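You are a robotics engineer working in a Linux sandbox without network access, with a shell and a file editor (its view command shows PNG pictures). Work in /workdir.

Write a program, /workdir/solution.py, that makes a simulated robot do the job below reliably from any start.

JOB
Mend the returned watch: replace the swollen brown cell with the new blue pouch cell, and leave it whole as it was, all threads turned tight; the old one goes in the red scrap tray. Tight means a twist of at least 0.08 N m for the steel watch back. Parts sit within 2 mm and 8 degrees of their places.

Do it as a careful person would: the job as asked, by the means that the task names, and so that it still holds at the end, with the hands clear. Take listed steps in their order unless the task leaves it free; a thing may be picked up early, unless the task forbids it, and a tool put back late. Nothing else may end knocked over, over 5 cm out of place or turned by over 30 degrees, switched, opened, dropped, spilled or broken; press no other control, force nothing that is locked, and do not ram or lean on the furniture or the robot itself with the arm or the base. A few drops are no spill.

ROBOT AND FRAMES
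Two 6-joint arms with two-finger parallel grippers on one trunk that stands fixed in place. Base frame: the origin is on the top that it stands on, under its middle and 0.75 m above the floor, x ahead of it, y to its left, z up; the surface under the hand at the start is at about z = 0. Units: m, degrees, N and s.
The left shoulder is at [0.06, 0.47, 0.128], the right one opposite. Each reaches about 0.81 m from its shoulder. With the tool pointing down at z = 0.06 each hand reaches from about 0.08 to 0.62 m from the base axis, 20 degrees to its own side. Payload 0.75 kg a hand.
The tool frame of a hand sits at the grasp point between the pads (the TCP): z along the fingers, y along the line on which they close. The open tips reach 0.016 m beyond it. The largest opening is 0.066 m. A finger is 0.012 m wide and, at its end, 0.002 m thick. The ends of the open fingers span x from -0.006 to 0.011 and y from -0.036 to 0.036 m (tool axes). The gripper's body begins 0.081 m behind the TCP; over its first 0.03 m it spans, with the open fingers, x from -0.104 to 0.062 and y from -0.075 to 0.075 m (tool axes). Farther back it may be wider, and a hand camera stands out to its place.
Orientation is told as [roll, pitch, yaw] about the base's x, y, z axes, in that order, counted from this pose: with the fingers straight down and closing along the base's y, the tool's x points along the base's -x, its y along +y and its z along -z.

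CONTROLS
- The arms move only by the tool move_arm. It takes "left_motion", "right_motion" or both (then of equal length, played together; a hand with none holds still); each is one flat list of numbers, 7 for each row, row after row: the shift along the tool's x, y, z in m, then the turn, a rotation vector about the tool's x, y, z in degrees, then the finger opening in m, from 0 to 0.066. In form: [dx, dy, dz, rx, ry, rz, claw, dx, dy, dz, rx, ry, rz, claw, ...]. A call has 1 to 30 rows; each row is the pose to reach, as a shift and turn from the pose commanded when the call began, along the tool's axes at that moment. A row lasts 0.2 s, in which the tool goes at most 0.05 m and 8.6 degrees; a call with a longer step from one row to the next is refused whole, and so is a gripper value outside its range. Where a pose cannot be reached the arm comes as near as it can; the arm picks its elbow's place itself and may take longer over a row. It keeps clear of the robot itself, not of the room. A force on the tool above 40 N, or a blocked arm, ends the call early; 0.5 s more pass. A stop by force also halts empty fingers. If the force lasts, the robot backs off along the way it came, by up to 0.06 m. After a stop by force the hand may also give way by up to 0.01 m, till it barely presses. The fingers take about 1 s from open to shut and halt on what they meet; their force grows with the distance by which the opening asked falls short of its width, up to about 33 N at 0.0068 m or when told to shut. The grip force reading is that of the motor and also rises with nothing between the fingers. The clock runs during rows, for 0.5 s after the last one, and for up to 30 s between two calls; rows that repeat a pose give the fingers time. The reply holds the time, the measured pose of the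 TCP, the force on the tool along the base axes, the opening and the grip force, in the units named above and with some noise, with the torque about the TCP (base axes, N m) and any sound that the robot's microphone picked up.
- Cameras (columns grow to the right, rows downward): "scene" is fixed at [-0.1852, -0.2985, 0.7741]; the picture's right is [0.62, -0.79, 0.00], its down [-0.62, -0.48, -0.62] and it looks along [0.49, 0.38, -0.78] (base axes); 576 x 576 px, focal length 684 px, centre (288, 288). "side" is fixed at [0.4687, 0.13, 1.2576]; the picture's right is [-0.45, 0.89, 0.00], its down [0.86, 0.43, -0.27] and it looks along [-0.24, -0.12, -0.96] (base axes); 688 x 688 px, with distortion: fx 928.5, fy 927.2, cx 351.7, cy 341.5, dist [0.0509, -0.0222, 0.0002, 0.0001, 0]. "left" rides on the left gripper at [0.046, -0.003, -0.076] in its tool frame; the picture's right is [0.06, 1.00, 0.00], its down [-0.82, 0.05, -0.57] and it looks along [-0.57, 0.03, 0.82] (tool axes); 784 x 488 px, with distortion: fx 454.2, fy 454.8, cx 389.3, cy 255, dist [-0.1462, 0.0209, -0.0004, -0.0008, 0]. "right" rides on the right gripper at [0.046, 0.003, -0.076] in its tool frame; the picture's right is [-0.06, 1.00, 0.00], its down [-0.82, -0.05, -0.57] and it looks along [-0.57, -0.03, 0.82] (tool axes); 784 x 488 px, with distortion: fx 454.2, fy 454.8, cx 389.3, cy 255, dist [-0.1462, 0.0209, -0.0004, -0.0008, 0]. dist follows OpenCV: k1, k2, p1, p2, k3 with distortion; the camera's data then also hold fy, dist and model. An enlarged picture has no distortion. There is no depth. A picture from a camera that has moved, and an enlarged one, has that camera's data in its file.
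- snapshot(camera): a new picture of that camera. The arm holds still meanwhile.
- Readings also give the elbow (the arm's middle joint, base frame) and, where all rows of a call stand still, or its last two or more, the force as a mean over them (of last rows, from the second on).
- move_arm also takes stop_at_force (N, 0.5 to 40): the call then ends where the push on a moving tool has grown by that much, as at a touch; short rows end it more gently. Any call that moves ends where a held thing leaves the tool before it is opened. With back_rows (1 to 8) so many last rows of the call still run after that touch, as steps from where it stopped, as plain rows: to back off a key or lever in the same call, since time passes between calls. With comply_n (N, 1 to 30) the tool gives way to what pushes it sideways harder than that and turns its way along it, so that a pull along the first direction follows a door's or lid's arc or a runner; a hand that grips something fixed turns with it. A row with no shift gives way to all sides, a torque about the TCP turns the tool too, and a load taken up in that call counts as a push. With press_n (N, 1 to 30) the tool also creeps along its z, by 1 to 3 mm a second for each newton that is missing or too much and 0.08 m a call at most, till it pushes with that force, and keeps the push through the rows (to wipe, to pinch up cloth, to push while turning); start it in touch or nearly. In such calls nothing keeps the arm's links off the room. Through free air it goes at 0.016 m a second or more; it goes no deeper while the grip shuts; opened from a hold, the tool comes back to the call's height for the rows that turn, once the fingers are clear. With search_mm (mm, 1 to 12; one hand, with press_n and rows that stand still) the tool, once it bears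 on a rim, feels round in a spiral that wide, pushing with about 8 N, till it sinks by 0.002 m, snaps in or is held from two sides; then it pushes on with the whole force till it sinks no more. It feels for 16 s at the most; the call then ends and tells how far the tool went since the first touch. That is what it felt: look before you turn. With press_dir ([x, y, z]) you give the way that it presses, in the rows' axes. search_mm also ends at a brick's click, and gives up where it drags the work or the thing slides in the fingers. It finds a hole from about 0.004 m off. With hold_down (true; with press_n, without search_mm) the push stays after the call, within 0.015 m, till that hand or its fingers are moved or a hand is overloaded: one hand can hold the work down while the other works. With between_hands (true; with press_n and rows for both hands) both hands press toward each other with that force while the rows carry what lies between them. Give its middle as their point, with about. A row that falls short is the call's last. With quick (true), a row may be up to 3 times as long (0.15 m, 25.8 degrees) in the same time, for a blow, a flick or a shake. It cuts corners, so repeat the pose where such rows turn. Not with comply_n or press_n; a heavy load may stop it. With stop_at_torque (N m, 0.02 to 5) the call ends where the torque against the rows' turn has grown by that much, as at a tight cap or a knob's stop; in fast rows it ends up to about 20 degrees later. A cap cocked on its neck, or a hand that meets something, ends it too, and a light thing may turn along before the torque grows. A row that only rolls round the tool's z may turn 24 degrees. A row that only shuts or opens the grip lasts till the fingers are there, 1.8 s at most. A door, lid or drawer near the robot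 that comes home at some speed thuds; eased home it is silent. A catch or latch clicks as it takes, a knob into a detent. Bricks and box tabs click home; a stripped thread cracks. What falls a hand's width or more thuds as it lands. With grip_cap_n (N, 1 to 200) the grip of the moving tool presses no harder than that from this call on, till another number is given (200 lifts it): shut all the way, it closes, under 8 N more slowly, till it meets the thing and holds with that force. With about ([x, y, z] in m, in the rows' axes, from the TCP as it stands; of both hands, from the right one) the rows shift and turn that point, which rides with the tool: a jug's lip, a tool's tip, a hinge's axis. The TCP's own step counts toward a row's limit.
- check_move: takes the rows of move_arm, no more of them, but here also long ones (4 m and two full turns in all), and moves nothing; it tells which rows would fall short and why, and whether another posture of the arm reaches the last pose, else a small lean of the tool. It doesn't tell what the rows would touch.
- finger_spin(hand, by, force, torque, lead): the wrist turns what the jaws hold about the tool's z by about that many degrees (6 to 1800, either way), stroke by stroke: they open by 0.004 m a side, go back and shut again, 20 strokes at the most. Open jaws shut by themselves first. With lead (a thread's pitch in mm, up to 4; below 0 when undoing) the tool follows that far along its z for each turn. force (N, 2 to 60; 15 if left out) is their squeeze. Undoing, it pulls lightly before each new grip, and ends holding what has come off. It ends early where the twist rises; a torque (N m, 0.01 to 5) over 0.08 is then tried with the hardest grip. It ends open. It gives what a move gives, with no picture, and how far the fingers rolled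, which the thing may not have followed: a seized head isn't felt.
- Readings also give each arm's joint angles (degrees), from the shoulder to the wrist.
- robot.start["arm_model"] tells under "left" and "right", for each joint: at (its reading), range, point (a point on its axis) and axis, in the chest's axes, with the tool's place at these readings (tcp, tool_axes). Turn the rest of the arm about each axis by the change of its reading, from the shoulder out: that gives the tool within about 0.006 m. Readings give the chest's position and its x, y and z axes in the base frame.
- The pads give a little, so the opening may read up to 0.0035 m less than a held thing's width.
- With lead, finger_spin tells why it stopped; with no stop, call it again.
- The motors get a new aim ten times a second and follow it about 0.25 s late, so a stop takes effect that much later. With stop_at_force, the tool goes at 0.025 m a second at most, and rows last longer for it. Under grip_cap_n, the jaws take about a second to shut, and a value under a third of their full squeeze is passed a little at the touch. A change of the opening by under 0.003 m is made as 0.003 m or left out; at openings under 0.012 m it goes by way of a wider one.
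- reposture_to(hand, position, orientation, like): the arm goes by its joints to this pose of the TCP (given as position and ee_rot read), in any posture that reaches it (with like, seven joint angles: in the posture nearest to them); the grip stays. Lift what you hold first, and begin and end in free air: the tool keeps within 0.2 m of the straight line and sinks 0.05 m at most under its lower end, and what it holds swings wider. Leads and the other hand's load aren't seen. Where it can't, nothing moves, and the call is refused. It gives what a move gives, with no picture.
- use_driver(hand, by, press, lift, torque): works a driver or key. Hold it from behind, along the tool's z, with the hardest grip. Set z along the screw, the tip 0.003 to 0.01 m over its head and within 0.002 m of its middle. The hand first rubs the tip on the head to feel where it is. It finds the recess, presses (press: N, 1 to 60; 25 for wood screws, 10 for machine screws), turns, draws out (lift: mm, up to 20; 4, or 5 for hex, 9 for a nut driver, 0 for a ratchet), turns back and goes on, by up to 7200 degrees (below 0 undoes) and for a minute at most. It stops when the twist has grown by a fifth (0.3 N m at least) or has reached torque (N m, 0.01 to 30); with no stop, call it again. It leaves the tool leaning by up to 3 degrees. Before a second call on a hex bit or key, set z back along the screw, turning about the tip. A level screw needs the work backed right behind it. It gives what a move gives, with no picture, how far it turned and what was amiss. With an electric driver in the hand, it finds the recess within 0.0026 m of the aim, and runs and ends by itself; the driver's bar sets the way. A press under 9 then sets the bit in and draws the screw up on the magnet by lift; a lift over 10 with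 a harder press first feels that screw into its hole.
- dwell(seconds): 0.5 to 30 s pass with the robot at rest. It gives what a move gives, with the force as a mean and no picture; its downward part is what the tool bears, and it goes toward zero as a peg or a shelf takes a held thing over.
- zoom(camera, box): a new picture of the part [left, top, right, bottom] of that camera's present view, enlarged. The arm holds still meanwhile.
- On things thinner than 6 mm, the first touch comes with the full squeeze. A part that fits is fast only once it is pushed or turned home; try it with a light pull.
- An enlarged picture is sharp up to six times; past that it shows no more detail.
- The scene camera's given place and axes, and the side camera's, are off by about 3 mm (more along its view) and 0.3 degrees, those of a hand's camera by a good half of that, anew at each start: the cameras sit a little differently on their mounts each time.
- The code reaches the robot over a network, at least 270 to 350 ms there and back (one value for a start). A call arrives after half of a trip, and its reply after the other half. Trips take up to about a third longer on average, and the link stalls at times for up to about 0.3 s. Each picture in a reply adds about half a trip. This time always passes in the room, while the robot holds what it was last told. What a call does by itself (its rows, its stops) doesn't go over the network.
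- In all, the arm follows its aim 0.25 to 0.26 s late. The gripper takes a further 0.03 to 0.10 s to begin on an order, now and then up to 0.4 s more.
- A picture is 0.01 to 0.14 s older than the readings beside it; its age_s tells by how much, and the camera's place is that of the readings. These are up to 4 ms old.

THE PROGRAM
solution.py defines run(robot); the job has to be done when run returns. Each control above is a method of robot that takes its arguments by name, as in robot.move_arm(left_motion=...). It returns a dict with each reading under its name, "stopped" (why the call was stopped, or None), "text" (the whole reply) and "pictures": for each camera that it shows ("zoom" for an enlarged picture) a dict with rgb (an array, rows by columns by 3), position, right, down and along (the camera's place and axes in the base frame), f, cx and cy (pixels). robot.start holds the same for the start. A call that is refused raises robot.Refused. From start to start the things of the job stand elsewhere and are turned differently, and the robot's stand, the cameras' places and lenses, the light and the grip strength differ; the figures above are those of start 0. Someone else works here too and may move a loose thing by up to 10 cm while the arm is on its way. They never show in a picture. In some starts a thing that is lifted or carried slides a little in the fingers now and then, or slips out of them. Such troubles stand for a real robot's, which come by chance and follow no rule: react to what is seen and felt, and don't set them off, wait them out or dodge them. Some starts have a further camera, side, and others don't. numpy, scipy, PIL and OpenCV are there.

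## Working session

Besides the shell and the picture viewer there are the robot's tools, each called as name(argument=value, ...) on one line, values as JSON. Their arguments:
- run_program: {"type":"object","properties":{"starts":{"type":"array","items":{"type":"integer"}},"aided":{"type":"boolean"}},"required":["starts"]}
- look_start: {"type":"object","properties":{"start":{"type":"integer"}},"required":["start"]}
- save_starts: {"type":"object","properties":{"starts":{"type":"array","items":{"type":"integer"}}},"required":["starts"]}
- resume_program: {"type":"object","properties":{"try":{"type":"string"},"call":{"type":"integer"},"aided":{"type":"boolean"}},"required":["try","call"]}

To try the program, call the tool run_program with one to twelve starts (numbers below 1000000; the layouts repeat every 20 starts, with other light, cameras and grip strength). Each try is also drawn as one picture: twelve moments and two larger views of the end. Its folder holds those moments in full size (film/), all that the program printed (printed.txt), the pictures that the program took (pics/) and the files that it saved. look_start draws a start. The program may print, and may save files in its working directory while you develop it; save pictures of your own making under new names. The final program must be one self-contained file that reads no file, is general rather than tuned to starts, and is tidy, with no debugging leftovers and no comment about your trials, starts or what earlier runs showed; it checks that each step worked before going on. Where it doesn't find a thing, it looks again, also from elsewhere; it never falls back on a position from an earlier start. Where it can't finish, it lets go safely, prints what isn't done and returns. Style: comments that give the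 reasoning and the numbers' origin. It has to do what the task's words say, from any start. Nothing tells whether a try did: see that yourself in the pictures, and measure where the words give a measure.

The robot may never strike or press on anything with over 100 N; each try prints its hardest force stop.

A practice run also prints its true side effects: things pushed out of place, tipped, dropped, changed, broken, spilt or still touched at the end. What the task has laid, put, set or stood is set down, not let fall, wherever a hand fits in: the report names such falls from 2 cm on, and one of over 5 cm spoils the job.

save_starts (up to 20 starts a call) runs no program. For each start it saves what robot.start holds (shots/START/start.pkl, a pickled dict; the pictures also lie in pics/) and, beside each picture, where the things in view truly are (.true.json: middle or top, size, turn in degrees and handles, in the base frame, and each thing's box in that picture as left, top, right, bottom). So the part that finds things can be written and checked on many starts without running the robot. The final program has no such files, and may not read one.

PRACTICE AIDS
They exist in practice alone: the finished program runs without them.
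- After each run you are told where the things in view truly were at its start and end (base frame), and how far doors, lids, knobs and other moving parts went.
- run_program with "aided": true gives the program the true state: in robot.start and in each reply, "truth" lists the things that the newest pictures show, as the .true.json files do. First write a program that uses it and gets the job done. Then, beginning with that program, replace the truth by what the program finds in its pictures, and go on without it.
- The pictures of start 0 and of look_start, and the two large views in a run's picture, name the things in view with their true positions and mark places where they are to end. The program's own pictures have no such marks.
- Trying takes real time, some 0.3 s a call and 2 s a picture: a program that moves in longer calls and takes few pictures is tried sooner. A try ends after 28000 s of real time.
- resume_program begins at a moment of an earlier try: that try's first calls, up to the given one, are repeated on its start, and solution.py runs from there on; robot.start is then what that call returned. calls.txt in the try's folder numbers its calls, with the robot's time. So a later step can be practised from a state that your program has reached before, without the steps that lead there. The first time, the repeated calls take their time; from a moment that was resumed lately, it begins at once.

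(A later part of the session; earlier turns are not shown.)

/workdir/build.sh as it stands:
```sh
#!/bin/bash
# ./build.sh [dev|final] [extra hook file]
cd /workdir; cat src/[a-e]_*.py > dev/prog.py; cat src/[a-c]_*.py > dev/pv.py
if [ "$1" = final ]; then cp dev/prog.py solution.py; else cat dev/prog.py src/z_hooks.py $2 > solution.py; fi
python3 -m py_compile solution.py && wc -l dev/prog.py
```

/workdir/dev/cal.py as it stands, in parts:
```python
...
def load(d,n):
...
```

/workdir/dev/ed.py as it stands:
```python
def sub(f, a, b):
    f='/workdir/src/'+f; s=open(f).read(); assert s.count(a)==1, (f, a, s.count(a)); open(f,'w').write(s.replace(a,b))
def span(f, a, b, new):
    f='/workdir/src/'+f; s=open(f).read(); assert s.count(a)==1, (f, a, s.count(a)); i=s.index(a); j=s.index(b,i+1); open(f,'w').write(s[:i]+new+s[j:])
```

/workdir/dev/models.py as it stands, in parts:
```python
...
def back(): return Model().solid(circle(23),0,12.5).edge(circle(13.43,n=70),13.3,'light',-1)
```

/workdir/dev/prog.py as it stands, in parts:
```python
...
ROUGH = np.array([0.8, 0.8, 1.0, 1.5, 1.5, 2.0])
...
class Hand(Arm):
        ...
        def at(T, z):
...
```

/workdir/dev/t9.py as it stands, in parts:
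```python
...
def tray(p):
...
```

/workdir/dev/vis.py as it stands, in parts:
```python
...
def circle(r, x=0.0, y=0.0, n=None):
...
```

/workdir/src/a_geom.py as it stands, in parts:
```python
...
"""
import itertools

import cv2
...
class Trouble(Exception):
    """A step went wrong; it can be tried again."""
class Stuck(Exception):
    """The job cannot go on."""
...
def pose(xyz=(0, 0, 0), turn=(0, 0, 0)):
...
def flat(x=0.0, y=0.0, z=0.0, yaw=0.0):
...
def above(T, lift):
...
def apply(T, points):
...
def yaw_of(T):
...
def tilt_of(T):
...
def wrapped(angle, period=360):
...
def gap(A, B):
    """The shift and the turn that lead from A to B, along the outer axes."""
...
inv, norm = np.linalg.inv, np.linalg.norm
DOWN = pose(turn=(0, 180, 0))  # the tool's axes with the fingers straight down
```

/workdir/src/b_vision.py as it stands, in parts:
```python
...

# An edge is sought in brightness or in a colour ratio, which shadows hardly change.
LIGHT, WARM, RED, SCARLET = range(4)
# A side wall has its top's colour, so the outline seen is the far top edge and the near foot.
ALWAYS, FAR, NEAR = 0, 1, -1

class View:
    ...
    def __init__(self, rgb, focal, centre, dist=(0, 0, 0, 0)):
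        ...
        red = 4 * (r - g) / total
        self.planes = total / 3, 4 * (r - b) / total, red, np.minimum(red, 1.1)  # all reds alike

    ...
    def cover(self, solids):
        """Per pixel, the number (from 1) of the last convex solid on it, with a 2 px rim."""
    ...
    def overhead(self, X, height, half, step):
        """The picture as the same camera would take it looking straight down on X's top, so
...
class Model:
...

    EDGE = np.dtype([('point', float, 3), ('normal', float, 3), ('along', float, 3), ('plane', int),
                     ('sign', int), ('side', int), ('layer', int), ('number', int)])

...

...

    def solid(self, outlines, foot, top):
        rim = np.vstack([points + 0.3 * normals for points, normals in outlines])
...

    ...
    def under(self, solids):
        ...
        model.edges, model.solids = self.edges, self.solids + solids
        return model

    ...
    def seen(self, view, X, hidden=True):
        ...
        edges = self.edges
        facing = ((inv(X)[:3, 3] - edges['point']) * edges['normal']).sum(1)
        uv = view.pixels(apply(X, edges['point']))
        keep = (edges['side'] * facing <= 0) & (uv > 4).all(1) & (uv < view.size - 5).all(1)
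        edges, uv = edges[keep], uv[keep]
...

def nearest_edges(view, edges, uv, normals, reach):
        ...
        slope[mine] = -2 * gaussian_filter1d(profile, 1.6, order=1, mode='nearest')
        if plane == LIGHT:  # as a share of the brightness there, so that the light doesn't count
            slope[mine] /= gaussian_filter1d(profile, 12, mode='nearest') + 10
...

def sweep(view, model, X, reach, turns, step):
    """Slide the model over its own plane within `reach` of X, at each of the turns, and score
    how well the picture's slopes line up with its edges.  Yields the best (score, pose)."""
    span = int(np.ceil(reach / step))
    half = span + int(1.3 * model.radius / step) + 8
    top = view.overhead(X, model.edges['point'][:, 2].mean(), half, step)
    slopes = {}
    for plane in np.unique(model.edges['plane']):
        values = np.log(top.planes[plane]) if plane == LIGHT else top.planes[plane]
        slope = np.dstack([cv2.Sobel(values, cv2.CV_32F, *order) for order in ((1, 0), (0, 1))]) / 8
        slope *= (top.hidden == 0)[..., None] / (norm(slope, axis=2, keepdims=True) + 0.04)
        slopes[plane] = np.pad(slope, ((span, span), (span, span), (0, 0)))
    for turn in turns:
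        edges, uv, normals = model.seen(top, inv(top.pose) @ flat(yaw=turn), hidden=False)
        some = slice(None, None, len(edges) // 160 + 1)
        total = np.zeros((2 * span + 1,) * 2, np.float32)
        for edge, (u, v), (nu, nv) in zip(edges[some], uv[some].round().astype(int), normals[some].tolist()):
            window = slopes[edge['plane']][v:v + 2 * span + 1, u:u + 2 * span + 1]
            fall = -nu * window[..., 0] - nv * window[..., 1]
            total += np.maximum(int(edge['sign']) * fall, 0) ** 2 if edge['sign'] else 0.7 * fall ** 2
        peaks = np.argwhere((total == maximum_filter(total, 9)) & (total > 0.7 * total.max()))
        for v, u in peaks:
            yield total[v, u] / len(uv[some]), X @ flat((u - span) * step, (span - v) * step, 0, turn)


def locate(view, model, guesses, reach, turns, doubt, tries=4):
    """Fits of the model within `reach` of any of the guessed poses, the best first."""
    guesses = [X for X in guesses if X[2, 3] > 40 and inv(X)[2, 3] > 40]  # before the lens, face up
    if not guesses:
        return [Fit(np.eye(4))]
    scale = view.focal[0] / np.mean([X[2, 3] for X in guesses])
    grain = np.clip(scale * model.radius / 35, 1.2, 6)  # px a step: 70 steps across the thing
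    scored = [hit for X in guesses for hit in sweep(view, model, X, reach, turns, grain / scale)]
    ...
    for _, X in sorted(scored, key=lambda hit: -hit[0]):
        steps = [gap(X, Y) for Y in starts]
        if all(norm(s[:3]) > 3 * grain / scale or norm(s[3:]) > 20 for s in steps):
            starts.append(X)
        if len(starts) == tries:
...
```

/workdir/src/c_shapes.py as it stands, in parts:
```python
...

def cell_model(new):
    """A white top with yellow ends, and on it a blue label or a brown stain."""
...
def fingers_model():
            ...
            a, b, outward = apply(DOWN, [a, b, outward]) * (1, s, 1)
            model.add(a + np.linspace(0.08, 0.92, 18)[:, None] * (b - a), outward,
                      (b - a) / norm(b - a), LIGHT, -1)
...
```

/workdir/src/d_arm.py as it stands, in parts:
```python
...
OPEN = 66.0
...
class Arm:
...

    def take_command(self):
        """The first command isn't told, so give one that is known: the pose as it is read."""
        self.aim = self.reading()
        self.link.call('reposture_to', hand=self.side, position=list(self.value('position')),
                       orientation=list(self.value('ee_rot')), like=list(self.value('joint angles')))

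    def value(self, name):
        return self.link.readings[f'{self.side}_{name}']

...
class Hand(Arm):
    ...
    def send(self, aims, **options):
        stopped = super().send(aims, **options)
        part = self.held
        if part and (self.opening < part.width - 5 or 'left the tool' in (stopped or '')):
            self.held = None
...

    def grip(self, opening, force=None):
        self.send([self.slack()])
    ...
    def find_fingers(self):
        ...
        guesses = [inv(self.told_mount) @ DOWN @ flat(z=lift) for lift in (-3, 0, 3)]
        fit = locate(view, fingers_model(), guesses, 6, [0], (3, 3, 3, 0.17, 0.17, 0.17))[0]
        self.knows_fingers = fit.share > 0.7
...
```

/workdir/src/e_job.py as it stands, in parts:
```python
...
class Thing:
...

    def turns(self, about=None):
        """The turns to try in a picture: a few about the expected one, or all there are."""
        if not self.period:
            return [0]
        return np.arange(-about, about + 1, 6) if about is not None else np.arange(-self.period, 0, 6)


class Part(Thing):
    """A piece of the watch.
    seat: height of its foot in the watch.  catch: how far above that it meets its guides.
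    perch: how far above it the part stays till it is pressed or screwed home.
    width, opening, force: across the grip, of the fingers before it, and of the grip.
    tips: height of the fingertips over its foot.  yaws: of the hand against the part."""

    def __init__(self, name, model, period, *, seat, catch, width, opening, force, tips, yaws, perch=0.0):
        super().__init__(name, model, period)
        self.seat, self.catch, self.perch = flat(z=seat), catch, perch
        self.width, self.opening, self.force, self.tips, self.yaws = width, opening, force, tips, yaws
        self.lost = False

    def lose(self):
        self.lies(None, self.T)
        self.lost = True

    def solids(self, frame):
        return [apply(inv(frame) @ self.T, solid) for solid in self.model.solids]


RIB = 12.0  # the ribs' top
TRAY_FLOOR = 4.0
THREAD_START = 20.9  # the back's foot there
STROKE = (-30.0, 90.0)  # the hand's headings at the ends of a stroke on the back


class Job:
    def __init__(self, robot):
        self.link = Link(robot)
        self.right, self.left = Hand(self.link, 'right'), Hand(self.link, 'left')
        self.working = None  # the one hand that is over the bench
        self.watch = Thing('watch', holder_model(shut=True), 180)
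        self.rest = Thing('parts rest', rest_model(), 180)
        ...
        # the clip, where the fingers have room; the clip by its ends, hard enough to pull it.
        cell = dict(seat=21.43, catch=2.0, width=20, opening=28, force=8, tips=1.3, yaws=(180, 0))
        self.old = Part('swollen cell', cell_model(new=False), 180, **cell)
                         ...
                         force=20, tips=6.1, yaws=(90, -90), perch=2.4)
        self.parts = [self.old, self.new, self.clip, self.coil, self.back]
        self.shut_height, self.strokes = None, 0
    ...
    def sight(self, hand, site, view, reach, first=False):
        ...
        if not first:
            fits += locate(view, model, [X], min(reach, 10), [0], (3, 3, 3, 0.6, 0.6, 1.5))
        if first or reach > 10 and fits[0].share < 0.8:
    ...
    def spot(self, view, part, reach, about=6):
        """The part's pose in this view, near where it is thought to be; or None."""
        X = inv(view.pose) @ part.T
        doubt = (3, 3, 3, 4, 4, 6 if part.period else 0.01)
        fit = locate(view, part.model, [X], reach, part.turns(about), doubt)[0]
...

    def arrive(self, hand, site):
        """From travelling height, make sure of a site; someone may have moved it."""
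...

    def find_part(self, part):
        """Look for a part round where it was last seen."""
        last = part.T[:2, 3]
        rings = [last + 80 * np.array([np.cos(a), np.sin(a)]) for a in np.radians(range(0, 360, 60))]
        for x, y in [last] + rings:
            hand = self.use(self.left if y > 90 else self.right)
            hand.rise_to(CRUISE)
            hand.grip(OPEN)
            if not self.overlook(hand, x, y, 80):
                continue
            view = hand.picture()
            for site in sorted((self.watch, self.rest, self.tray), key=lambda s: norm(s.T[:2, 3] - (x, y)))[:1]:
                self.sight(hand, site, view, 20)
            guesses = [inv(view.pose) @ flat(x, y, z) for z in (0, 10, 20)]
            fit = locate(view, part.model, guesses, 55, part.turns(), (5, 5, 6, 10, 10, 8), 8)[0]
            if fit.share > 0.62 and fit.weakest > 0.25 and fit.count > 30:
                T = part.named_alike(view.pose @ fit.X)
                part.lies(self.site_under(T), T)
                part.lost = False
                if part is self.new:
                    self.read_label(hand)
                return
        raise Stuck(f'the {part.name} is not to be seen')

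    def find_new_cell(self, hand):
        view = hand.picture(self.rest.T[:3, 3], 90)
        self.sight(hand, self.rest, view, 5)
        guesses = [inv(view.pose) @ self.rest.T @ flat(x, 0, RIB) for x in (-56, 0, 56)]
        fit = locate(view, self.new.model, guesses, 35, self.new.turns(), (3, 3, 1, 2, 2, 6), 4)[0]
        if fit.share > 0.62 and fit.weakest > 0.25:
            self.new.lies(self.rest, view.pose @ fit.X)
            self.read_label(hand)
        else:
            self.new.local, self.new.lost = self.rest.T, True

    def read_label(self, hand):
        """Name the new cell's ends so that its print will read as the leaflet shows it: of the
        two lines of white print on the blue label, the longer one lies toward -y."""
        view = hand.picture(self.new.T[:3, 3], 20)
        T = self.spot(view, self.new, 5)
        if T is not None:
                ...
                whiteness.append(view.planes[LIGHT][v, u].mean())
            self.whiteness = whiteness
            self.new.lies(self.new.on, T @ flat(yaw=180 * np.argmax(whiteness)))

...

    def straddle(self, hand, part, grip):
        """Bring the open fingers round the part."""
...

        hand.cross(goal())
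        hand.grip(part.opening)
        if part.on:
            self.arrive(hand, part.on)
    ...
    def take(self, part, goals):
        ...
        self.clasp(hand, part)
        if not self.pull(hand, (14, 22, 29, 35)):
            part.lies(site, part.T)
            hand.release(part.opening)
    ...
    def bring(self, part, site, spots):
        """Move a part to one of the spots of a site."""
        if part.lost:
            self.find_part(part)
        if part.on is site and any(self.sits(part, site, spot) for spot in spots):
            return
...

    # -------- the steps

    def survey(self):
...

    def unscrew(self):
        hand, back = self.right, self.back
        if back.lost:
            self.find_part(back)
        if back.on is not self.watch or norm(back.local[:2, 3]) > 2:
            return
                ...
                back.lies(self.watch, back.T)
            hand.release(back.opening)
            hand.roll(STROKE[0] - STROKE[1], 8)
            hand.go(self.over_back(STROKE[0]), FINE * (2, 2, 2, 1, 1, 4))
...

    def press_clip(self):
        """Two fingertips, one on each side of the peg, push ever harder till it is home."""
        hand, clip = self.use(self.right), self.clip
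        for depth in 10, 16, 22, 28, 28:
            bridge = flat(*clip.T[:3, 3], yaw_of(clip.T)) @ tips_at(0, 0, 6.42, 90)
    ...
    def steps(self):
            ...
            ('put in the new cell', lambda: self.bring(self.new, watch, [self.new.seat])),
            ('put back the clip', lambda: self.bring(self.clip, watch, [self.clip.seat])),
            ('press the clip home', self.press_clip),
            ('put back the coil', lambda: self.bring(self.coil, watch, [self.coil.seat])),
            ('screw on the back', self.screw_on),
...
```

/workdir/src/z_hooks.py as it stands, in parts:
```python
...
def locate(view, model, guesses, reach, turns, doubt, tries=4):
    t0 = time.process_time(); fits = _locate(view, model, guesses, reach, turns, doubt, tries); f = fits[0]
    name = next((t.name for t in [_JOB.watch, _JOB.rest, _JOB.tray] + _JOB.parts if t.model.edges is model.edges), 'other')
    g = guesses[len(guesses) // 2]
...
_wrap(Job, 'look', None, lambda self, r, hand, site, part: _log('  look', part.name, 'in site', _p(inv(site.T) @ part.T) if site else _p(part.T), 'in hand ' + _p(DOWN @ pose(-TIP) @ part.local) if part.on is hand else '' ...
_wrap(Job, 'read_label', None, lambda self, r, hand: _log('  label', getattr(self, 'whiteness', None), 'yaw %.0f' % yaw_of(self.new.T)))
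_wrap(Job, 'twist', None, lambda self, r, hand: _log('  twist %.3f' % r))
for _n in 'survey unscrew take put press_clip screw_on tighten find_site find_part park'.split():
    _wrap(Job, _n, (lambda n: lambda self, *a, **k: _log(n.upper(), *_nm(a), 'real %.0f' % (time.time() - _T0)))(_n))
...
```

```bash
cd /workdir && cat > /tmp/e2.py <<'EOF'
import sys; sys.path.insert(0,'dev')
from ed import *
sub('a_geom.py','import itertools\n','import functools\nimport itertools\n')
# ---- vision
sub('b_vision.py','''# An edge is sought in brightness or in a colour ratio, which shadows hardly change.
LIGHT, WARM, RED, SCARLET = range(4)''','''# An edge is sought in brightness, in the dimmest channel's, which is high on white things
# alone, or in a colour ratio, which shadows hardly change.
LIGHT, WHITE, WARM, RED, SCARLET = range(5)''')
sub('b_vision.py','''        self.planes = total / 3, 4 * (r - b) / total, red, np.minimum(red, 1.1)  # all reds alike''',
'''        self.planes = (total / 3, np.min([r, g, b], axis=0) + 10, 4 * (r - b) / total, red,
                       np.minimum(red, 1.1))  # above 1.1 all reds count alike''')
span('b_vision.py','''    EDGE = np.dtype(''','''    def solid(self''','''    EDGE = np.dtype([('point', float, 3), ('normal', float, 3), ('along', float, 3), ('face', float, 3),
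                     ('plane', int), ('sign', int), ('layer', int), ('number', int)])

    def __init__(self):
        self.edges, self.solids = np.zeros(0, self.EDGE), []

    def add(self, points, normals, along, face, plane, sign):
        """face: the edge is seen only from that side, or with 0 from all.
        sign: 1 if the plane's value is higher inside, -1 if lower, 0 if either may be."""
        new = np.zeros(len(points), self.EDGE)
        values = points, normals, along, face, plane, sign, len(self.solids), len(self.edges)
        for name, value in zip(self.EDGE.names, values):
            new[name] = value
        self.edges = np.concatenate([self.edges, new])
        return self

    def line(self, a, b, count, normal, face, plane, sign):
        run = np.subtract(b, a)
        points = a + np.linspace(0.08, 0.92, count)[:, None] * run
        return self.add(points, normal, run / norm(run), face, plane, sign)

    def edge(self, outlines, z, plane, sign, side=ALWAYS):
        for points, normals in outlines:
            normals = np.c_[normals, np.zeros(len(points))]
            self.add(np.c_[points, np.full(len(points), z)], normals,
                     np.cross((0, 0, 1), normals), side * normals, plane, sign)
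        return self

''')
sub('b_vision.py','ALWAYS, FAR, NEAR = 0, 1, -1','ALWAYS, FAR, NEAR = 0, -1, 1')
sub('b_vision.py',"* edges['normal']).sum(1)\n        uv =","* edges['face']).sum(1)\n        uv =")
sub('b_vision.py',"(edges['side'] * facing <= 0)","(facing >= 0)")
sub('b_vision.py',"if plane == LIGHT:  # as a share of the brightness there, so that the light doesn't count","if plane in (LIGHT, WHITE):  # as a share of what is there, so that the light doesn't count")
span('b_vision.py','def sweep(','def locate(','''def sweep(view, model, X, reach, turns, step):
    """Slide the model over X's plane within `reach` of it, turned by each of the turns, and
    score how well the picture's slopes line up with its edges.  Yields the best (score, pose)."""
    span = int(np.ceil(reach / step))
    half = span + int(1.3 * model.radius / step) + 8
    top = view.overhead(X, model.edges['point'][:, 2].mean(), half, step)
    slopes = {}
    for plane in np.unique(model.edges['plane']):
        values = np.log(top.planes[plane]) if plane in (LIGHT, WHITE) else top.planes[plane]
        slope = np.dstack([cv2.Sobel(values, cv2.CV_32F, *order) for order in ((1, 0), (0, 1))]) / 8
        slope *= (top.hidden == 0)[..., None] / (norm(slope, axis=2, keepdims=True) + 0.04)
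        slopes[plane] = np.pad(slope, ((span, span), (span, span), (0, 0)))

    @functools.cache
    def answer(plane, sign, way):
        fall = slopes[plane] @ -np.float32([np.cos(way), np.sin(way)])
        return np.maximum(sign * fall, 0) ** 2 if sign else 0.7 * fall ** 2

    for turn in turns:
        edges, uv, normals = model.seen(top, inv(top.pose) @ turn, hidden=False)
        ways = np.round(np.arctan2(normals[:, 1], normals[:, 0]) * 4) / 4  # 14 degrees apart
        some = list(zip(edges['plane'].tolist(), edges['sign'].tolist(), ways.tolist(),
                        uv.round().astype(int).tolist()))[::len(edges) // 160 + 1]
        total = np.zeros((2 * span + 1,) * 2, np.float32)
        for plane, sign, way, (u, v) in some:
            total += answer(plane, sign, way)[v:v + 2 * span + 1, u:u + 2 * span + 1]
        peaks = np.argwhere((total == cv2.dilate(total, np.ones((9, 9)))) & (total > 0.7 * total.max()))
        for v, u in peaks[np.argsort(-total[tuple(peaks.T)])[:8]]:
            yield total[v, u] / len(some), X @ flat((u - span) * step, (span - v) * step) @ turn


''')
sub('b_vision.py','''        steps = [gap(X, Y) for Y in starts]
        if all(norm(s[:3]) > 3 * grain / scale or norm(s[3:]) > 20 for s in steps):
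''','''        steps = (gap(X, Y) for Y in starts)
        if all(norm(s[:3]) > 3 * grain / scale or norm(s[3:]) > 20 for s in steps):
''')
# ---- shapes
span('c_shapes.py','''            model.add(a + np.linspace''','''    return model''','''            model.line(a, b, 18, outward, 0, LIGHT, -1)
''')
sub('c_shapes.py','def cell_model(','''def tumbled_clip_model():
    """The clip from any side: the edges of its faces, each seen when its face is."""
    half = [(15.34, 0, 6.42), (15.34, 0, 0), (12.3, 0, 0), (12.3, 0, 5.1)]
    profile = np.vstack([half, np.multiply(half[::-1], (-1, 1, 1))])
    model, side = Model(), np.array([0, 6.06, 0])
    for a, b in zip(profile, np.roll(profile, -1, axis=0)):
        face = np.cross(b - a, side) / norm(b - a) / 6.06
        for s, seen_from in itertools.product((1, -1), (face, None)):
            model.line(a + s * side, b + s * side, int(norm(b - a)), face + s * side / 6.06,
                       s * side if seen_from is None else face, WHITE, 0)
        for corner in a, b:
            if corner[2] != 5.1:  # the inner corners lie in shadow
                model.line(corner - side, corner + side, 12, face + (2 * corner - a - b) / norm(b - a), face, WHITE, 0)
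    return model


def cell_model(''')
# ---- arm
sub('d_arm.py',"locate(view, fingers_model(), guesses, 6, [0],","locate(view, fingers_model(), guesses, 6, [flat()],")
span('d_arm.py','''    def take_command(''','''    def value(''','''    def take_command(self):
        """The command isn't told at the start or after a stop, so give one that is known."""
        self.aim = self.slack()
        angles = Rotation.from_matrix((self.aim @ DOWN)[:3, :3]).as_euler('xyz', degrees=True)
        self.link.call('reposture_to', hand=self.side, position=(self.aim[:3, 3] / 1e3).tolist(),
                       orientation=angles.tolist(), like=list(self.value('joint angles')))

''')
span('d_arm.py','''        part = self.held
''','''    def grip(''','''        mishap = stopped and not ('stop_at_torque' in options and 'torque' in stopped)
        if mishap:
            self.take_command()
        part = self.held
        if part and (self.opening < part.width - 5 or 'left the tool' in (stopped or '')):
            self.held = None
            part.lose()
            raise Trouble(f'the {part.name} has left the fingers')
        if mishap:
            raise Trouble(f'the {self.side} hand was stopped: {stopped}')
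        return stopped

''')
# ---- job
span('e_job.py','''    def turns(self''','''RIB = 12.0''','''    def turns(self, about=None):
        """The turns to try in a picture: a few about the expected one, or all there are."""
        yaws = range(-about, about + 1, 6) if about else range(-self.period, 0, 6)
        return [flat(yaw=yaw) for yaw in (yaws if self.period else [0])]

    def solids(self, frame=np.eye(4)):
        return [apply(inv(frame) @ self.T, solid) for solid in self.model.solids]


class Part(Thing):
    """A piece of the watch.
    seat: height of its foot in the watch.  catch: how far above that it meets its guides.
    perch: how far above it the part stays till it is pressed or screwed home.
    tips: height of the fingertips over its foot.  yaws: of the hand against the part.
    spare: by how much the fingers open wider than it.  force: of the grip.
    tumbled: a model for when it does not lie face up."""

    def __init__(self, name, model, period, *, seat, catch, tips, yaws, spare, force, perch=0.0, tumbled=None):
        super().__init__(name, model, period)
        self.seat, self.catch, self.perch, self.tumbled = flat(z=seat), catch, perch, tumbled
        self.tips, self.yaws, self.spare, self.force = tips, yaws, spare, force
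        self.corners = np.vstack(model.solids)
        self.middle = flat(z=(self.corners[:, 2].min() + self.corners[:, 2].max()) / 2)
        self.width, self.opening, self.lost = 0.0, OPEN, False  # as of the latest grip

    @property
    def face_up(self):
        return tilt_of(self.T) < 50

    def span(self, grip):
        """Its width between the fingers of that grip; solids are 0.3 mm too large all round."""
        return np.ptp(self.corners @ grip[:3, 1]) - 0.6

    def lose(self):
        self.lies(None, self.T)
        self.lost = True

    def postures(self):
        """Models, each with the turns to try, for all the ways it may lie after a fall.  A flat
        part comes to lean on a rib by up to 45 degrees, but has no room to turn over."""
        def turns(rolls):
            return [self.middle @ flat(yaw=yaw) @ pose(turn=(0, slope, 0)) @ pose(turn=(roll, 0, 0))
                    @ inv(self.middle) for yaw in range(0, 180, 12 if self.period else 30)
                    for slope in ((0, -22, 22) if self.period else [0]) for roll in rolls]

        if self.tumbled:
            return [(self.model, turns((0, -25, 25))), (self.tumbled, turns(range(60, 301, 30)))]
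        return [(self.model, turns((0, -22, 22, -44, 44)))]


''')
span('e_job.py','''        cell = dict(''','''        self.parts = [''','''        cell = dict(seat=21.43, catch=2.0, yaws=(180, 0), spare=8, force=8)
        self.old = Part('swollen cell', cell_model(new=False), 180, tips=0.8, **cell)
        self.new = Part('new cell', cell_model(new=True), 180, tips=1.3, **cell)
        self.clip = Part('clip', clip_model(), 180, seat=21.43, catch=5.0, perch=1.35, tips=3.0,
                         yaws=(90, -90), spare=8, force=200, tumbled=tumbled_clip_model())
        self.coil = Part('coil', coil_model(), 0, seat=27.9, catch=2.6, tips=-0.7,
                         yaws=(180, 0), spare=10, force=8)
        self.back = Part('back', back_model(), 0, seat=19.3, catch=5.3, perch=2.4, tips=6.1,
                         yaws=(90, -90), spare=12, force=20)
        self.sites = [self.watch, self.rest, self.tray]
''')
sub('e_job.py','min(reach, 10), [0],','min(reach, 10), [flat()],')
span('e_job.py','''        X = inv(view.pose) @ part.T
''','''    def arrive(''','''        under = flat(*part.T[:3, 3])
        turns = [turn @ inv(under) @ part.T for turn in part.turns(about)]
        doubt = (3, 3, 3, 4, 4, 6 if part.period else 0.01)
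        model = part.model if part.face_up or not part.tumbled else part.tumbled
        fit = locate(view, model, [inv(view.pose) @ under], reach, turns, doubt)[0]
        return view.pose @ fit.X if self.trusts(part, model, fit) else None

    @staticmethod
    def trusts(part, model, fit):
        """Every edge must show, but for the tumbled clip's, where white lies on white."""
        return fit.share > 0.62 and fit.count > 30 and (fit.weakest > 0.25 or model is part.tumbled)

''')
span('e_job.py','''    def find_part(''','''    def find_new_cell(''','''    def find_part(self, part):
        """Look for a part over where it was last seen, then along the row of sites.  Each
        likely place in the wide picture is checked in an enlarged one."""
        def search(view, model, turns, places, reach, tries):
            view.hidden |= view.cover([s for p in self.parts if p is not part and not p.lost
                                       for s in p.solids(view.pose)])
            guesses = [inv(view.pose) @ flat(*place) for place in places]
            return locate(view, model, guesses, reach, turns, (5, 5, 6, 10, 10, 8), tries)

        last = part.T[:2, 3]
        for x, y in (last + (0, aside) for aside in (0, -70, 70, -140, 140)):
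            hand = self.use(self.left if y > 90 else self.right)
            hand.rise_to(CRUISE)
            hand.grip(OPEN)
            if not self.overlook(hand, x, y, 90):
                continue
            view = hand.picture()
            self.sight(hand, min(self.sites, key=lambda site: norm(site.T[:2, 3] - (x, y))), view, 20)
            tiles = [(x + ahead, y, 6) for ahead in (0, -100, 100)] + [(x, y, 22)]
            fits = [fit for posture in part.postures() for tile in tiles
                    for fit in search(view, *posture, [tile], 55, 4)]
            tried = []
            for fit in sorted(fits, key=lambda fit: -fit.share * min(fit.count, 40)):
                place = (view.pose @ fit.X @ part.middle)[:3, 3] - part.middle[:3, 3]
                if fit.share < 0.5 or len(tried) == 4 or any(norm(place - other) < 10 for other in tried):
                    continue
                tried.append(place)
                near = hand.picture(place, part.model.radius + 15)
                for model, turns in part.postures():
                    fit = search(near, model, turns, [place], 8, 16)[0]
                    T = near.pose @ fit.X
                    if self.trusts(part, model, fit) and fit.share > 0.7 and -4 < (T @ part.middle)[2, 3] < 40:
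                        part.lies(self.site_under(T), part.named_alike(T))
                        part.lost = False
                        if part is self.new:
                            self.read_label(hand)
                        return
        raise Stuck(f'the {part.name} is not to be seen')

''')
sub('e_job.py','''        if fit.share > 0.62 and fit.weakest > 0.25:
            self.new.lies''','''        if self.trusts(self.new, self.new.model, fit):
            self.new.lies''')
sub('e_job.py','''            self.whiteness = whiteness
''','')
sub('e_job.py','''    def straddle(self, hand, part, grip):''','''    def straddle(self, hand, part, grip, spare=None):''')
sub('e_job.py','''        hand.cross(goal())
        hand.grip(part.opening)
''','''        part.width = part.span(grip)
        part.opening = part.width + (spare or part.spare)
        hand.cross(goal())
        hand.grip(part.opening)
''')
sub('e_job.py','''        if not self.pull(hand, (14, 22, 29, 35)):
''','''        # The clip may take 25 N; on the back a hard pull would tear the case from its pins.
        if not self.pull(hand, (14,) if part is self.back else (14, 22, 29, 35)):
''')
sub('e_job.py','''        if part.lost:
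            self.find_part(part)
        if part.on is site and''','''        self.recover(part)
        if part.on is site and''')
sub('e_job.py','''    # -------- the steps
''','''    # -------- strayed parts

    def room(self, points, part):
        """How far the points stay from everything on the bench but that part."""
        solids = [s for thing in self.sites + self.parts if thing is not part for s in thing.solids()]
        hulls = [(cv2.convexHull(np.float32(s[:, :2])), s[:, 2].max()) for s in solids]
        return min(max(-cv2.pointPolygonTest(hull, (x, y), True), z - top)
                   for hull, top in hulls for x, y, z in points)

    def loose_grips(self, part, pitch=0.0):
        """Grips through the middle of a part that lies anyhow, the best first: with room for
        the fingers, closing nearly level, and if that allows it across the usual sides."""
        yaws = part.yaws[0] + np.arange(0, 360, 90 if part.period else 15)
        axes = [flat(yaw=yaw)[:3, 1] for yaw in yaws] + [(0, 0, 1), (0, 0, -1)]
        ranked = []
        for number, axis in enumerate(axes):
            x, y, z = part.T[:3, :3] @ axis
            slope = np.degrees(np.arcsin(np.clip(z, -1, 1)))
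            tool = (flat(*(part.T @ part.middle)[:3, 3], np.degrees(np.arctan2(-x, y)))
                    @ pose(turn=(slope, 0, 0)) @ tips_at(0, 0, -1.2, 0, pitch))
            grip = inv(part.T) @ tool
            # The fingers' outer sides, 2 and 8 mm above their ends, opened 3 mm a side.
            fingers = [TIP + (along, s * (part.span(grip) / 2 + out), -up) for s in (1, -1)
                       for along in (-5, 5) for out, up in ((3, 2), (6, 2), (9, 8))]
            merit = min(self.room(apply(tool, fingers), part), 1) - abs(slope) / 10 + (number in (0, 2))
            ranked += [(merit, grip)] * (abs(slope) < 36)
        return [grip for _, grip in sorted(ranked, key=lambda entry: -entry[0])]

    def bare_place(self, part):
        """Bench with room for the fingers: beside the rest, toward the robot rather than the
        leaflet, and as far from the mast and the shoulder as the pitched hand needs."""
        rest = self.rest.T[:2, 3]
        places = [(x, y) for x in range(0, int(max(rest[0], 150)), 10) for y in range(-300, -100, 10)
                  if norm((x, y)) > 180 and norm((x, y) - self.right.shoulder[:2]) > 240]
        for x, y in sorted(places, key=lambda place: norm(place - rest)):
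            if self.room([(x, y, -100)], part) > 35:
                return flat(x, y)
        raise Stuck('there is no bare place on the bench')

    def set_down(self, hand, part, tool):
        """Lower the hand in that attitude till the part has surely landed, and let go."""
        hand.cross(tool)
        foot = apply(tool @ part.local, part.corners)[:, 2].min()
        hand.move(above(tool, 6 - foot), 30)
        hand.move(above(tool, -3 - foot), 10, free=False)
        part.lose()
        hand.release(part.opening + 4)
        hand.rise_to(CRUISE)

    def shift(self, part):
        """Take a part that lies badly to bare bench, or the swollen cell straight to the tray.
        A tumbled clip is gripped there with the hand pitched in and let go with it pitched out:
        65 degrees tip it onto its next face, and keep the hand's body 45 mm up."""
        place = self.tray.T if part is self.old else self.bare_place(part)
        lined_up = norm(gap(part.T, place)[:2]) < 25 and abs(part.T[0, 0]) > 0.9
        grips = self.loose_grips(part, -25 if lined_up and not part.face_up else 0)
        for grip, hand in itertools.product(grips, (self.right, self.left)):
            by_its_ends = abs(grip[0, 1]) > 0.9
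            yaw = -90 * np.sign(hand.shoulder[1]) if by_its_ends or part.face_up else 0
            tool = tips_at(*place[:2, 3], 0, yaw, 40 * (by_its_ends and not part.face_up))
            if hand.strain(part.T @ grip) < 135 and hand.strain(tool) < np.inf:
                self.straddle(self.use(hand), part, grip, spare=6)
                self.clasp(hand, part)
                self.pull(hand, (14,))
                return self.set_down(hand, part, tool)
        raise Stuck(f'no hand reaches the {part.name}')

    def recover(self, part):
        """Find a part that has strayed, and see to it that it can be taken the usual way."""
        for _ in range(10):
            if not part.lost:
                return
            self.find_part(part)
            if part is self.old and self.sits(part, self.tray, flat(z=TRAY_FLOOR)):
                return
            if tilt_of(part.T) < 12:
                off = wrapped(heading(self.loose_grips(part)[0]) - part.yaws[0], 180)
                if not part.period:  # a round part can be taken from any side
                    part.local = part.local @ flat(yaw=off)
                if not part.period or abs(off) < 45:
                    return
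            part.lost = True
            self.shift(part)
        raise Stuck(f'the {part.name} does not come to lie right')

    # -------- the steps
''')
span('e_job.py','''        if back.lost:
            self.find_part(back)
        if back.on is not self.watch''','''    def press_clip(''','''        self.recover(back)
        if not self.on_thread():
            return
        self.straddle(self.use(hand), back, self.grip_on(back, STROKE[0] - yaw_of(back.T)))
        if self.shut_height is None:
            self.shut_height = back.local[2, 3]
        if not self.strokes:
            hand.grip(0, 200)
            hand.roll(10, 2)  # this breaks it loose; so short a slip would do no harm
        while self.strokes < 10:
            if self.strokes >= 5:  # the thread is a turn and a half long
                self.clasp(hand, back)
                back.lies(hand, flat(*back.T[:2, 3], THREAD_START, heading(hand.T) - back.yaws[0]))
                if self.pull(hand, (14,)):
                    return
                back.lies(self.watch, back.T)
            if self.strokes:
                self.take_back(hand, STROKE[0])
            if hand.roll(STROKE[1] - heading(hand.T), 6, stop_at_torque=0.2):
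                raise Trouble('the back sticks in its thread')
            self.strokes += 1
        raise Stuck('the back does not come off')

''')
sub('e_job.py','''    def unscrew(self):''','''    def on_thread(self):
        return self.back.on is self.watch and self.sits(self.back, self.watch, self.back.seat)

    def take_back(self, hand, yaw):
        """Let go of the back, and grip it anew with the hand at that heading."""
        hand.release(self.back.opening)
        hand.roll(yaw - heading(hand.T), 8)
        hand.go(self.over_back(yaw), FINE * (2, 2, 2, 1, 1, 4))
        hand.grip(0, self.back.force)

    def unscrew(self):''')
sub('e_job.py','''        hand, clip = self.use(self.right), self.clip
        for depth''','''        clip = self.clip
        self.bring(clip, self.watch, [clip.seat])
        hand = self.use(self.right)
        for depth''')
sub('e_job.py','''            ('put back the clip', lambda: self.bring(self.clip, watch, [self.clip.seat])),
            ('press the clip home', self.press_clip),
''','''            ('put back the clip', self.press_clip),
''')
span('e_job.py','''        if back.lost:
            self.find_part(back)
        hand = back.on if''','''        hand.release(back.opening)
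        self.look(hand, self.watch, back)''','''        self.recover(back)
        if self.on_thread():
            hand = self.use(self.right)
            self.straddle(hand, back, self.grip_on(back, STROKE[1] - yaw_of(back.T)))
            self.clasp(hand, back)
        else:
            hand = back.on if isinstance(back.on, Hand) else self.take(back, [self.watch.T @ start])
            self.lower(hand, back, self.watch, start)
            hand.move(above(self.watch.T @ start, -1) @ inv(back.local), 10, free=False)
        back.lies(self.watch, self.watch.T @ back.seat)
        hand.held = None
        for _ in range(9):
            if hand.roll(STROKE[0] - STROKE[1], 4.2, stop_at_torque=0.12):
                break
            self.take_back(hand, STROKE[1])
''')
sub('z_hooks.py',"t.model.edges is model.edges)","t.model.edges is model.edges or getattr(t, 'tumbled', None) is model)")
sub('z_hooks.py',"find_part park'","find_part park shift set_down'")
sub('z_hooks.py',"getattr(self, 'whiteness', None), ","")
EOF
python3 /tmp/e2.py && ./build.sh && cat > dev/q4.py <<'EOF'
from cal import *
import time
class R: pass
clip=Part('clip', clip_model(), 180, seat=21.43, catch=5.0, perch=1.35, tips=3.0,yaws=(90, -90), spare=8, force=200, tumbled=tumbled_clip_model())
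v=load('runs/027_start210',50); x,y=v.p['things']['clip'][:2,3]; im=v.rgb.copy(); best=None
for model,turns in clip.postures():
    for tile in (x,y,6),(x+100,y,6),(x-100,y,6):
        t0=time.time(); fs=locate(v,model,[inv(v.pose)@flat(*tile)],55,turns,(5,5,6,10,10,8),4)
        for f in fs[:2]:
            T=v.pose@f.X; print(len(turns),'%.1fs'%(time.time()-t0),'%.2f %d %.2f'%(f.share,f.count,f.weakest),T[:3,3],Rotation.from_matrix(T[:3,:3]).as_euler('xyz',degrees=True))
            if best is None or f.share>best[0].share: best=f,model
f,model=best
im=cv2.resize(im,None,fx=4,fy=4,interpolation=cv2.INTER_CUBIC); o=im.copy()
uv=model.seen(v,f.X)[1]
for u in uv: cv2.circle(o,tuple(((u+.5)*4).astype(int)),2,(0,255,0),-1)
c=(uv.mean(0)*4).astype(int); sl=np.s_[max(c[1]-200,0):c[1]+200,max(c[0]-300,0):c[0]+300]
cv2.imwrite('v/a.png',np.hstack([im[sl],o[sl]])[...,::-1])
EOF
python3 dev/q4.py
```

```text
1497 dev/prog.py
135 0.5s 0.53 54 0.15 [ 208.17 -234.48    5.67] [-2.95 22.22 81.72]
135 0.5s 0.51 52 0.00 [ 210.16 -238.8     5.75] [-23.36 -23.06  93.52]
135 0.4s 0.70 71 0.08 [ 317.05 -185.36    6.82] [ 22.75 -21.48  83.07]
135 0.4s 0.68 69 0.00 [ 318.07 -182.86    6.77] [ 22.61 -21.83  83.31]
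135 0.4s 0.59 41 0.00 [ 164.38 -184.42    6.79] [ 23.44 -21.96  86.4 ]
135 0.4s 0.61 36 0.00 [ 164.32 -187.63    6.58] [22.02 20.96 87.88]
405 1.2s 0.64 159 0.00 [ 207.51 -241.38   12.01] [164.32 -22.7   93.26]
405 1.2s 0.60 148 0.00 [ 207.43 -245.35   10.88] [162.05 -26.98  94.35]
405 1.1s 0.70 156 0.00 [ 324.76 -184.59   11.16] [-121.49   -1.61   69.59]
405 1.1s 0.70 156 0.00 [ 325.79 -181.9    11.22] [-121.53   -1.58   69.6 ]
405 1.2s 0.86 161 0.75 [ 166.39 -186.86   14.56] [-179.17   -7.16   86.68]
405 1.2s 0.75 144 0.00 [ 166.48 -185.11   12.1 ] [-178.53   21.49   87.69]
```

View /workdir/v/a.png

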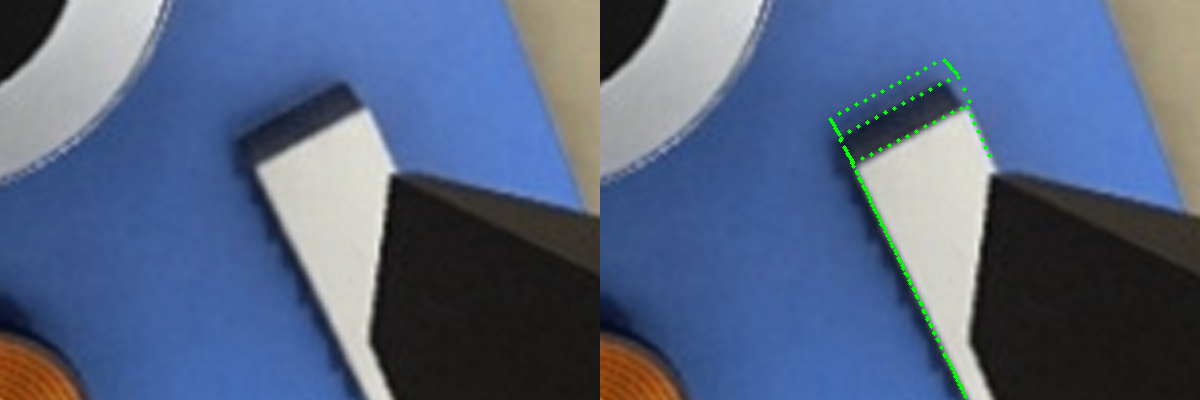

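```bash
cd /workdir && cat > dev/x_turn.py <<'EOF'

def _blob(job, hand, at):
    view = hand.picture(at, 35)
    top = view.overhead(inv(view.pose) @ flat(*at[:2]), 5, 70, 0.5)
    w = top.planes[WARM]; m = ((w < np.median(w[top.hidden == 0]) - 0.17) & (w > np.median(w[top.hidden == 0]) - 0.6) & (top.hidden == 0)).astype(np.uint8)
    m = cv2.morphologyEx(m, cv2.MORPH_OPEN, np.ones((3, 3), np.uint8))
    c = max(cv2.findContours(m, cv2.RETR_EXTERNAL, cv2.CHAIN_APPROX_NONE)[0], key=cv2.contourArea)
    (u, v), (a, b), ang = cv2.minAreaRect(c)
    if a < b: a, b, ang = b, a, ang + 90
    T = flat(at[0] + (u - 70) / 2, at[1] - (v - 70) / 2, 0, wrapped(-ang, 180))
    _log('  blob pic%d' % view.n, T[:2, 3], '%.0f  %.1f x %.1f' % (yaw_of(T), a / 2, b / 2))
    return T
def _exp(job):
    hand, clip = job.right, job.clip
    job.take(clip, [job.watch.T @ clip.seat])
    place = job.bare_place(clip); _log('place', place[:2, 3])
    job.set_down(hand, clip, tips_at(*place[:2, 3], 0, 90, 0))
    for k in range(6):
        job.overlook(hand, *clip.T[:2, 3], 90)
        v = hand.picture(); job.sight(hand, job.rest, v, 20)
        T = _blob(job, hand, clip.T[:3, 3])
        grip = tips_at(0, 0, 3, 90, -25)
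        hand.cross(T @ grip); hand.grip(40)
        hand.go(above(T @ grip, 16), ROUGH, 2)
        T = _blob(job, hand, T[:3, 3])
        hand.go(T @ grip, ROUGH, 3, free=False)
        hand.grip(0, 8); clip.lies(hand, T); hand.held = clip; clip.width = 30
        job.pull(hand, (14,))
        if k == 5: break
        job.set_down(hand, clip, tips_at(*place[:2, 3], 0, 90, 40))
        _log('elbow', hand.value('elbow'), hand.value('joint angles'))
    rng = np.random.default_rng(int(abs(job.rest.T[0, 3]) * 1000))
    hand.cross(job.rest.T @ flat(rng.uniform(25, 75) * np.sign(-job.back.local[0, 3] + 1e-3), rng.uniform(-35, 35)) @ flat(yaw=-yaw_of(job.rest.T)) @ tips_at(0, 0, 0, rng.uniform(20, 110)))
    clip.lose(); hand.release(OPEN)
    job.overlook(hand, *clip.T[:2, 3], 90)
    v = hand.picture(); job.sight(hand, job.rest, v, 20); hand.picture(clip.T[:3, 3] * (1, 1, 0), 40)
_steps = Job.steps
Job.steps = lambda self: _steps(self)[:4] + [('exp', lambda: _exp(self))]
EOF
./build.sh dev dev/x_turn.py
```

```text
1497 dev/prog.py
```

run_program(starts=[400,403,406,407,411,412])

```text
start 400: the program ran to its end; ended at 630 s after 335 calls; force stops 0; side effects: none; picture: runs/029_start400/film.png
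truly, at the start (base frame, m): blue pouch cell middle [0.186, -0.149, 0.015], turned -93.0 degrees; round watch case middle [0.32, -0.07, 0.019], turned -90.0 degrees; steel watch back middle [0.32, -0.07, 0.026], turned -90.0 degrees; red scrap tray top [0.3, 0.159, 0.004], turned -117.0 degrees; red scrap tray middle [0.3, 0.159, 0.013], turned -117.0 degrees; repair leaflet middle [0.523, -0.027, 0.133], turned -96.0 degrees; small blue parts rest middle [0.205, -0.206, 0.006], turned -93.0 degrees
truly, at the end (base frame, m): blue pouch cell middle [0.187, -0.15, 0.015], turned -93.0 degrees; copper charging coil middle [0.231, -0.158, 0.013], turned -93.0 degrees; round watch case middle [0.32, -0.07, 0.019], turned -90.0 degrees; white cell clip middle [0.213, -0.247, 0.009], turned 81.0 degrees; steel watch back middle [0.207, -0.206, 0.019], turned 150.0 degrees; swollen brown cell middle [0.32, -0.07, 0.024], turned -90.0 degrees; red scrap tray top [0.3, 0.159, 0.004], turned -117.0 degrees; small blue parts rest middle [0.206, -0.207, 0.006], turned -93.0 degrees; red scrap tray middle [0.3, 0.159, 0.013], turned -117.0 degrees; repair leaflet middle [0.523, -0.027, 0.133], turned -96.0 degrees
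The watch is mended.

start 403: the program ran to its end; ended at 511 s after 281 calls; force stops 0; side effects: none; picture: runs/029_start403/film.png
truly, at the start (base frame, m): blue pouch cell middle [0.129, -0.184, 0.015], turned -88.0 degrees; round watch case middle [0.22, -0.07, 0.019], turned -90.0 degrees; steel watch back middle [0.22, -0.07, 0.026], turned -90.0 degrees; red scrap tray top [0.118, 0.124, 0.004], turned -94.0 degrees; repair leaflet middle [0.41, -0.163, 0.133], turned -89.0 degrees; small blue parts rest middle [0.153, -0.24, 0.006], turned -88.0 degrees; red scrap tray middle [0.118, 0.124, 0.013], turned -94.0 degrees
truly, at the end (base frame, m): blue pouch cell middle [0.129, -0.184, 0.015], turned -88.0 degrees; copper charging coil middle [0.174, -0.189, 0.013], turned -88.0 degrees; round watch case middle [0.22, -0.07, 0.019], turned -90.0 degrees; white cell clip middle [0.072, -0.266, 0.006], turned 4.0 degrees; steel watch back middle [0.154, -0.24, 0.019], turned 155.0 degrees; swollen brown cell middle [0.22, -0.07, 0.024], turned -90.0 degrees; red scrap tray top [0.118, 0.124, 0.004], turned -94.0 degrees; small blue parts rest middle [0.153, -0.24, 0.006], turned -88.0 degrees; repair leaflet middle [0.41, -0.163, 0.133], turned -89.0 degrees; red scrap tray middle [0.118, 0.124, 0.013], turned -94.0 degrees
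exp: the clip has left the fingers
exp: the clip is not where it should be
exp: the clip is not where it should be
exp: the clip is not where it should be
exp: the clip is not where it should be
exp: the clip is not where it should be
Giving up: six tries have failed.  Not done: exp.

start 406: the simulator could not run this start; take another

start 407: the program ran to its end; ended at 600 s after 333 calls; force stops 0; side effects: none; picture: runs/029_start407/film.png
truly, at the start (base frame, m): blue pouch cell middle [0.001, -0.201, 0.015], turned -76.0 degrees; round watch case middle [0.12, -0.07, 0.019], turned -90.0 degrees; steel watch back middle [0.12, -0.07, 0.026], turned -90.0 degrees; red scrap tray top [0.12, 0.128, 0.004], turned -72.0 degrees; repair leaflet middle [0.374, -0.084, 0.133], turned -94.0 degrees
truly, at the end (base frame, m): blue pouch cell middle [0.001, -0.201, 0.015], turned -76.0 degrees; copper charging coil middle [0.045, -0.197, 0.013], turned -76.0 degrees; round watch case middle [0.12, -0.07, 0.019], turned -90.0 degrees; white cell clip middle [0.001, -0.174, 0.01], turned 0.0 degrees; steel watch back middle [0.035, -0.251, 0.019], turned 160.0 degrees; swollen brown cell middle [0.12, -0.07, 0.024], turned -90.0 degrees; red scrap tray top [0.12, 0.128, 0.004], turned -72.0 degrees; small blue parts rest middle [0.036, -0.25, 0.006], turned -76.0 degrees; red scrap tray middle [0.12, 0.128, 0.013], turned -72.0 degrees; repair leaflet middle [0.374, -0.084, 0.133], turned -94.0 degrees
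The watch is mended.

start 411: the program ran to its end; ended at 498 s after 281 calls; force stops 0; side effects: none; picture: runs/029_start411/film.png
truly, at the start (base frame, m): blue pouch cell middle [0.087, -0.097, 0.015], turned -97.0 degrees; round watch case middle [0.22, -0.07, 0.019], turned -90.0 degrees; steel watch back middle [0.22, -0.07, 0.026], turned -90.0 degrees; red scrap tray top [0.131, 0.068, 0.004], turned -78.0 degrees; repair leaflet middle [0.429, -0.081, 0.133], turned -95.0 degrees; red scrap tray middle [0.131, 0.068, 0.013], turned -78.0 degrees; small blue parts rest middle [0.102, -0.155, 0.006], turned -97.0 degrees
truly, at the end (base frame, m): blue pouch cell middle [0.087, -0.097, 0.015], turned -97.0 degrees; copper charging coil middle [0.13, -0.107, 0.013], turned -97.0 degrees; round watch case middle [0.22, -0.07, 0.019], turned -90.0 degrees; white cell clip middle [0.012, -0.171, 0.005], turned -4.0 degrees; steel watch back middle [0.101, -0.154, 0.019], turned 145.0 degrees; swollen brown cell middle [0.22, -0.07, 0.024], turned -90.0 degrees; red scrap tray top [0.131, 0.068, 0.004], turned -78.0 degrees; small blue parts rest middle [0.102, -0.155, 0.006], turned -97.0 degrees; red scrap tray middle [0.131, 0.068, 0.013], turned -78.0 degrees; repair leaflet middle [0.429, -0.081, 0.133], turned -95.0 degrees
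exp: the clip has left the fingers
exp: the clip is not where it should be
exp: the clip is not where it should be
exp: the clip is not where it should be
exp: the clip is not where it should be
exp: the clip is not where it should be
Giving up: six tries have failed.  Not done: exp.

start 412: the program ran to its end; ended at 625 s after 335 calls; force stops 0; side effects: none; picture: runs/029_start412/film.png
truly, at the start (base frame, m): blue pouch cell middle [0.042, -0.208, 0.015], turned -79.0 degrees; round watch case middle [0.12, -0.02, 0.019], turned -90.0 degrees; steel watch back middle [0.12, -0.02, 0.026], turned -90.0 degrees; red scrap tray top [0.101, 0.179, 0.004], turned -122.0 degrees; repair leaflet middle [0.369, -0.017, 0.133], turned -103.0 degrees; small blue parts rest middle [0.074, -0.259, 0.006], turned -79.0 degrees; red scrap tray middle [0.101, 0.179, 0.013], turned -122.0 degrees
truly, at the end (base frame, m): blue pouch cell middle [0.042, -0.208, 0.015], turned -79.0 degrees; copper charging coil middle [0.087, -0.206, 0.013], turned -78.0 degrees; round watch case middle [0.12, -0.02, 0.019], turned -90.0 degrees; white cell clip middle [0.068, -0.147, 0.005], turned 108.0 degrees; steel watch back middle [0.075, -0.259, 0.019], turned 160.0 degrees; swollen brown cell middle [0.12, -0.02, 0.024], turned -90.0 degrees; red scrap tray top [0.101, 0.179, 0.004], turned -122.0 degrees; small blue parts rest middle [0.074, -0.259, 0.006], turned -79.0 degrees; repair leaflet middle [0.369, -0.017, 0.133], turned -103.0 degrees; red scrap tray middle [0.101, 0.179, 0.013], turned -122.0 degrees
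The watch is mended.
```

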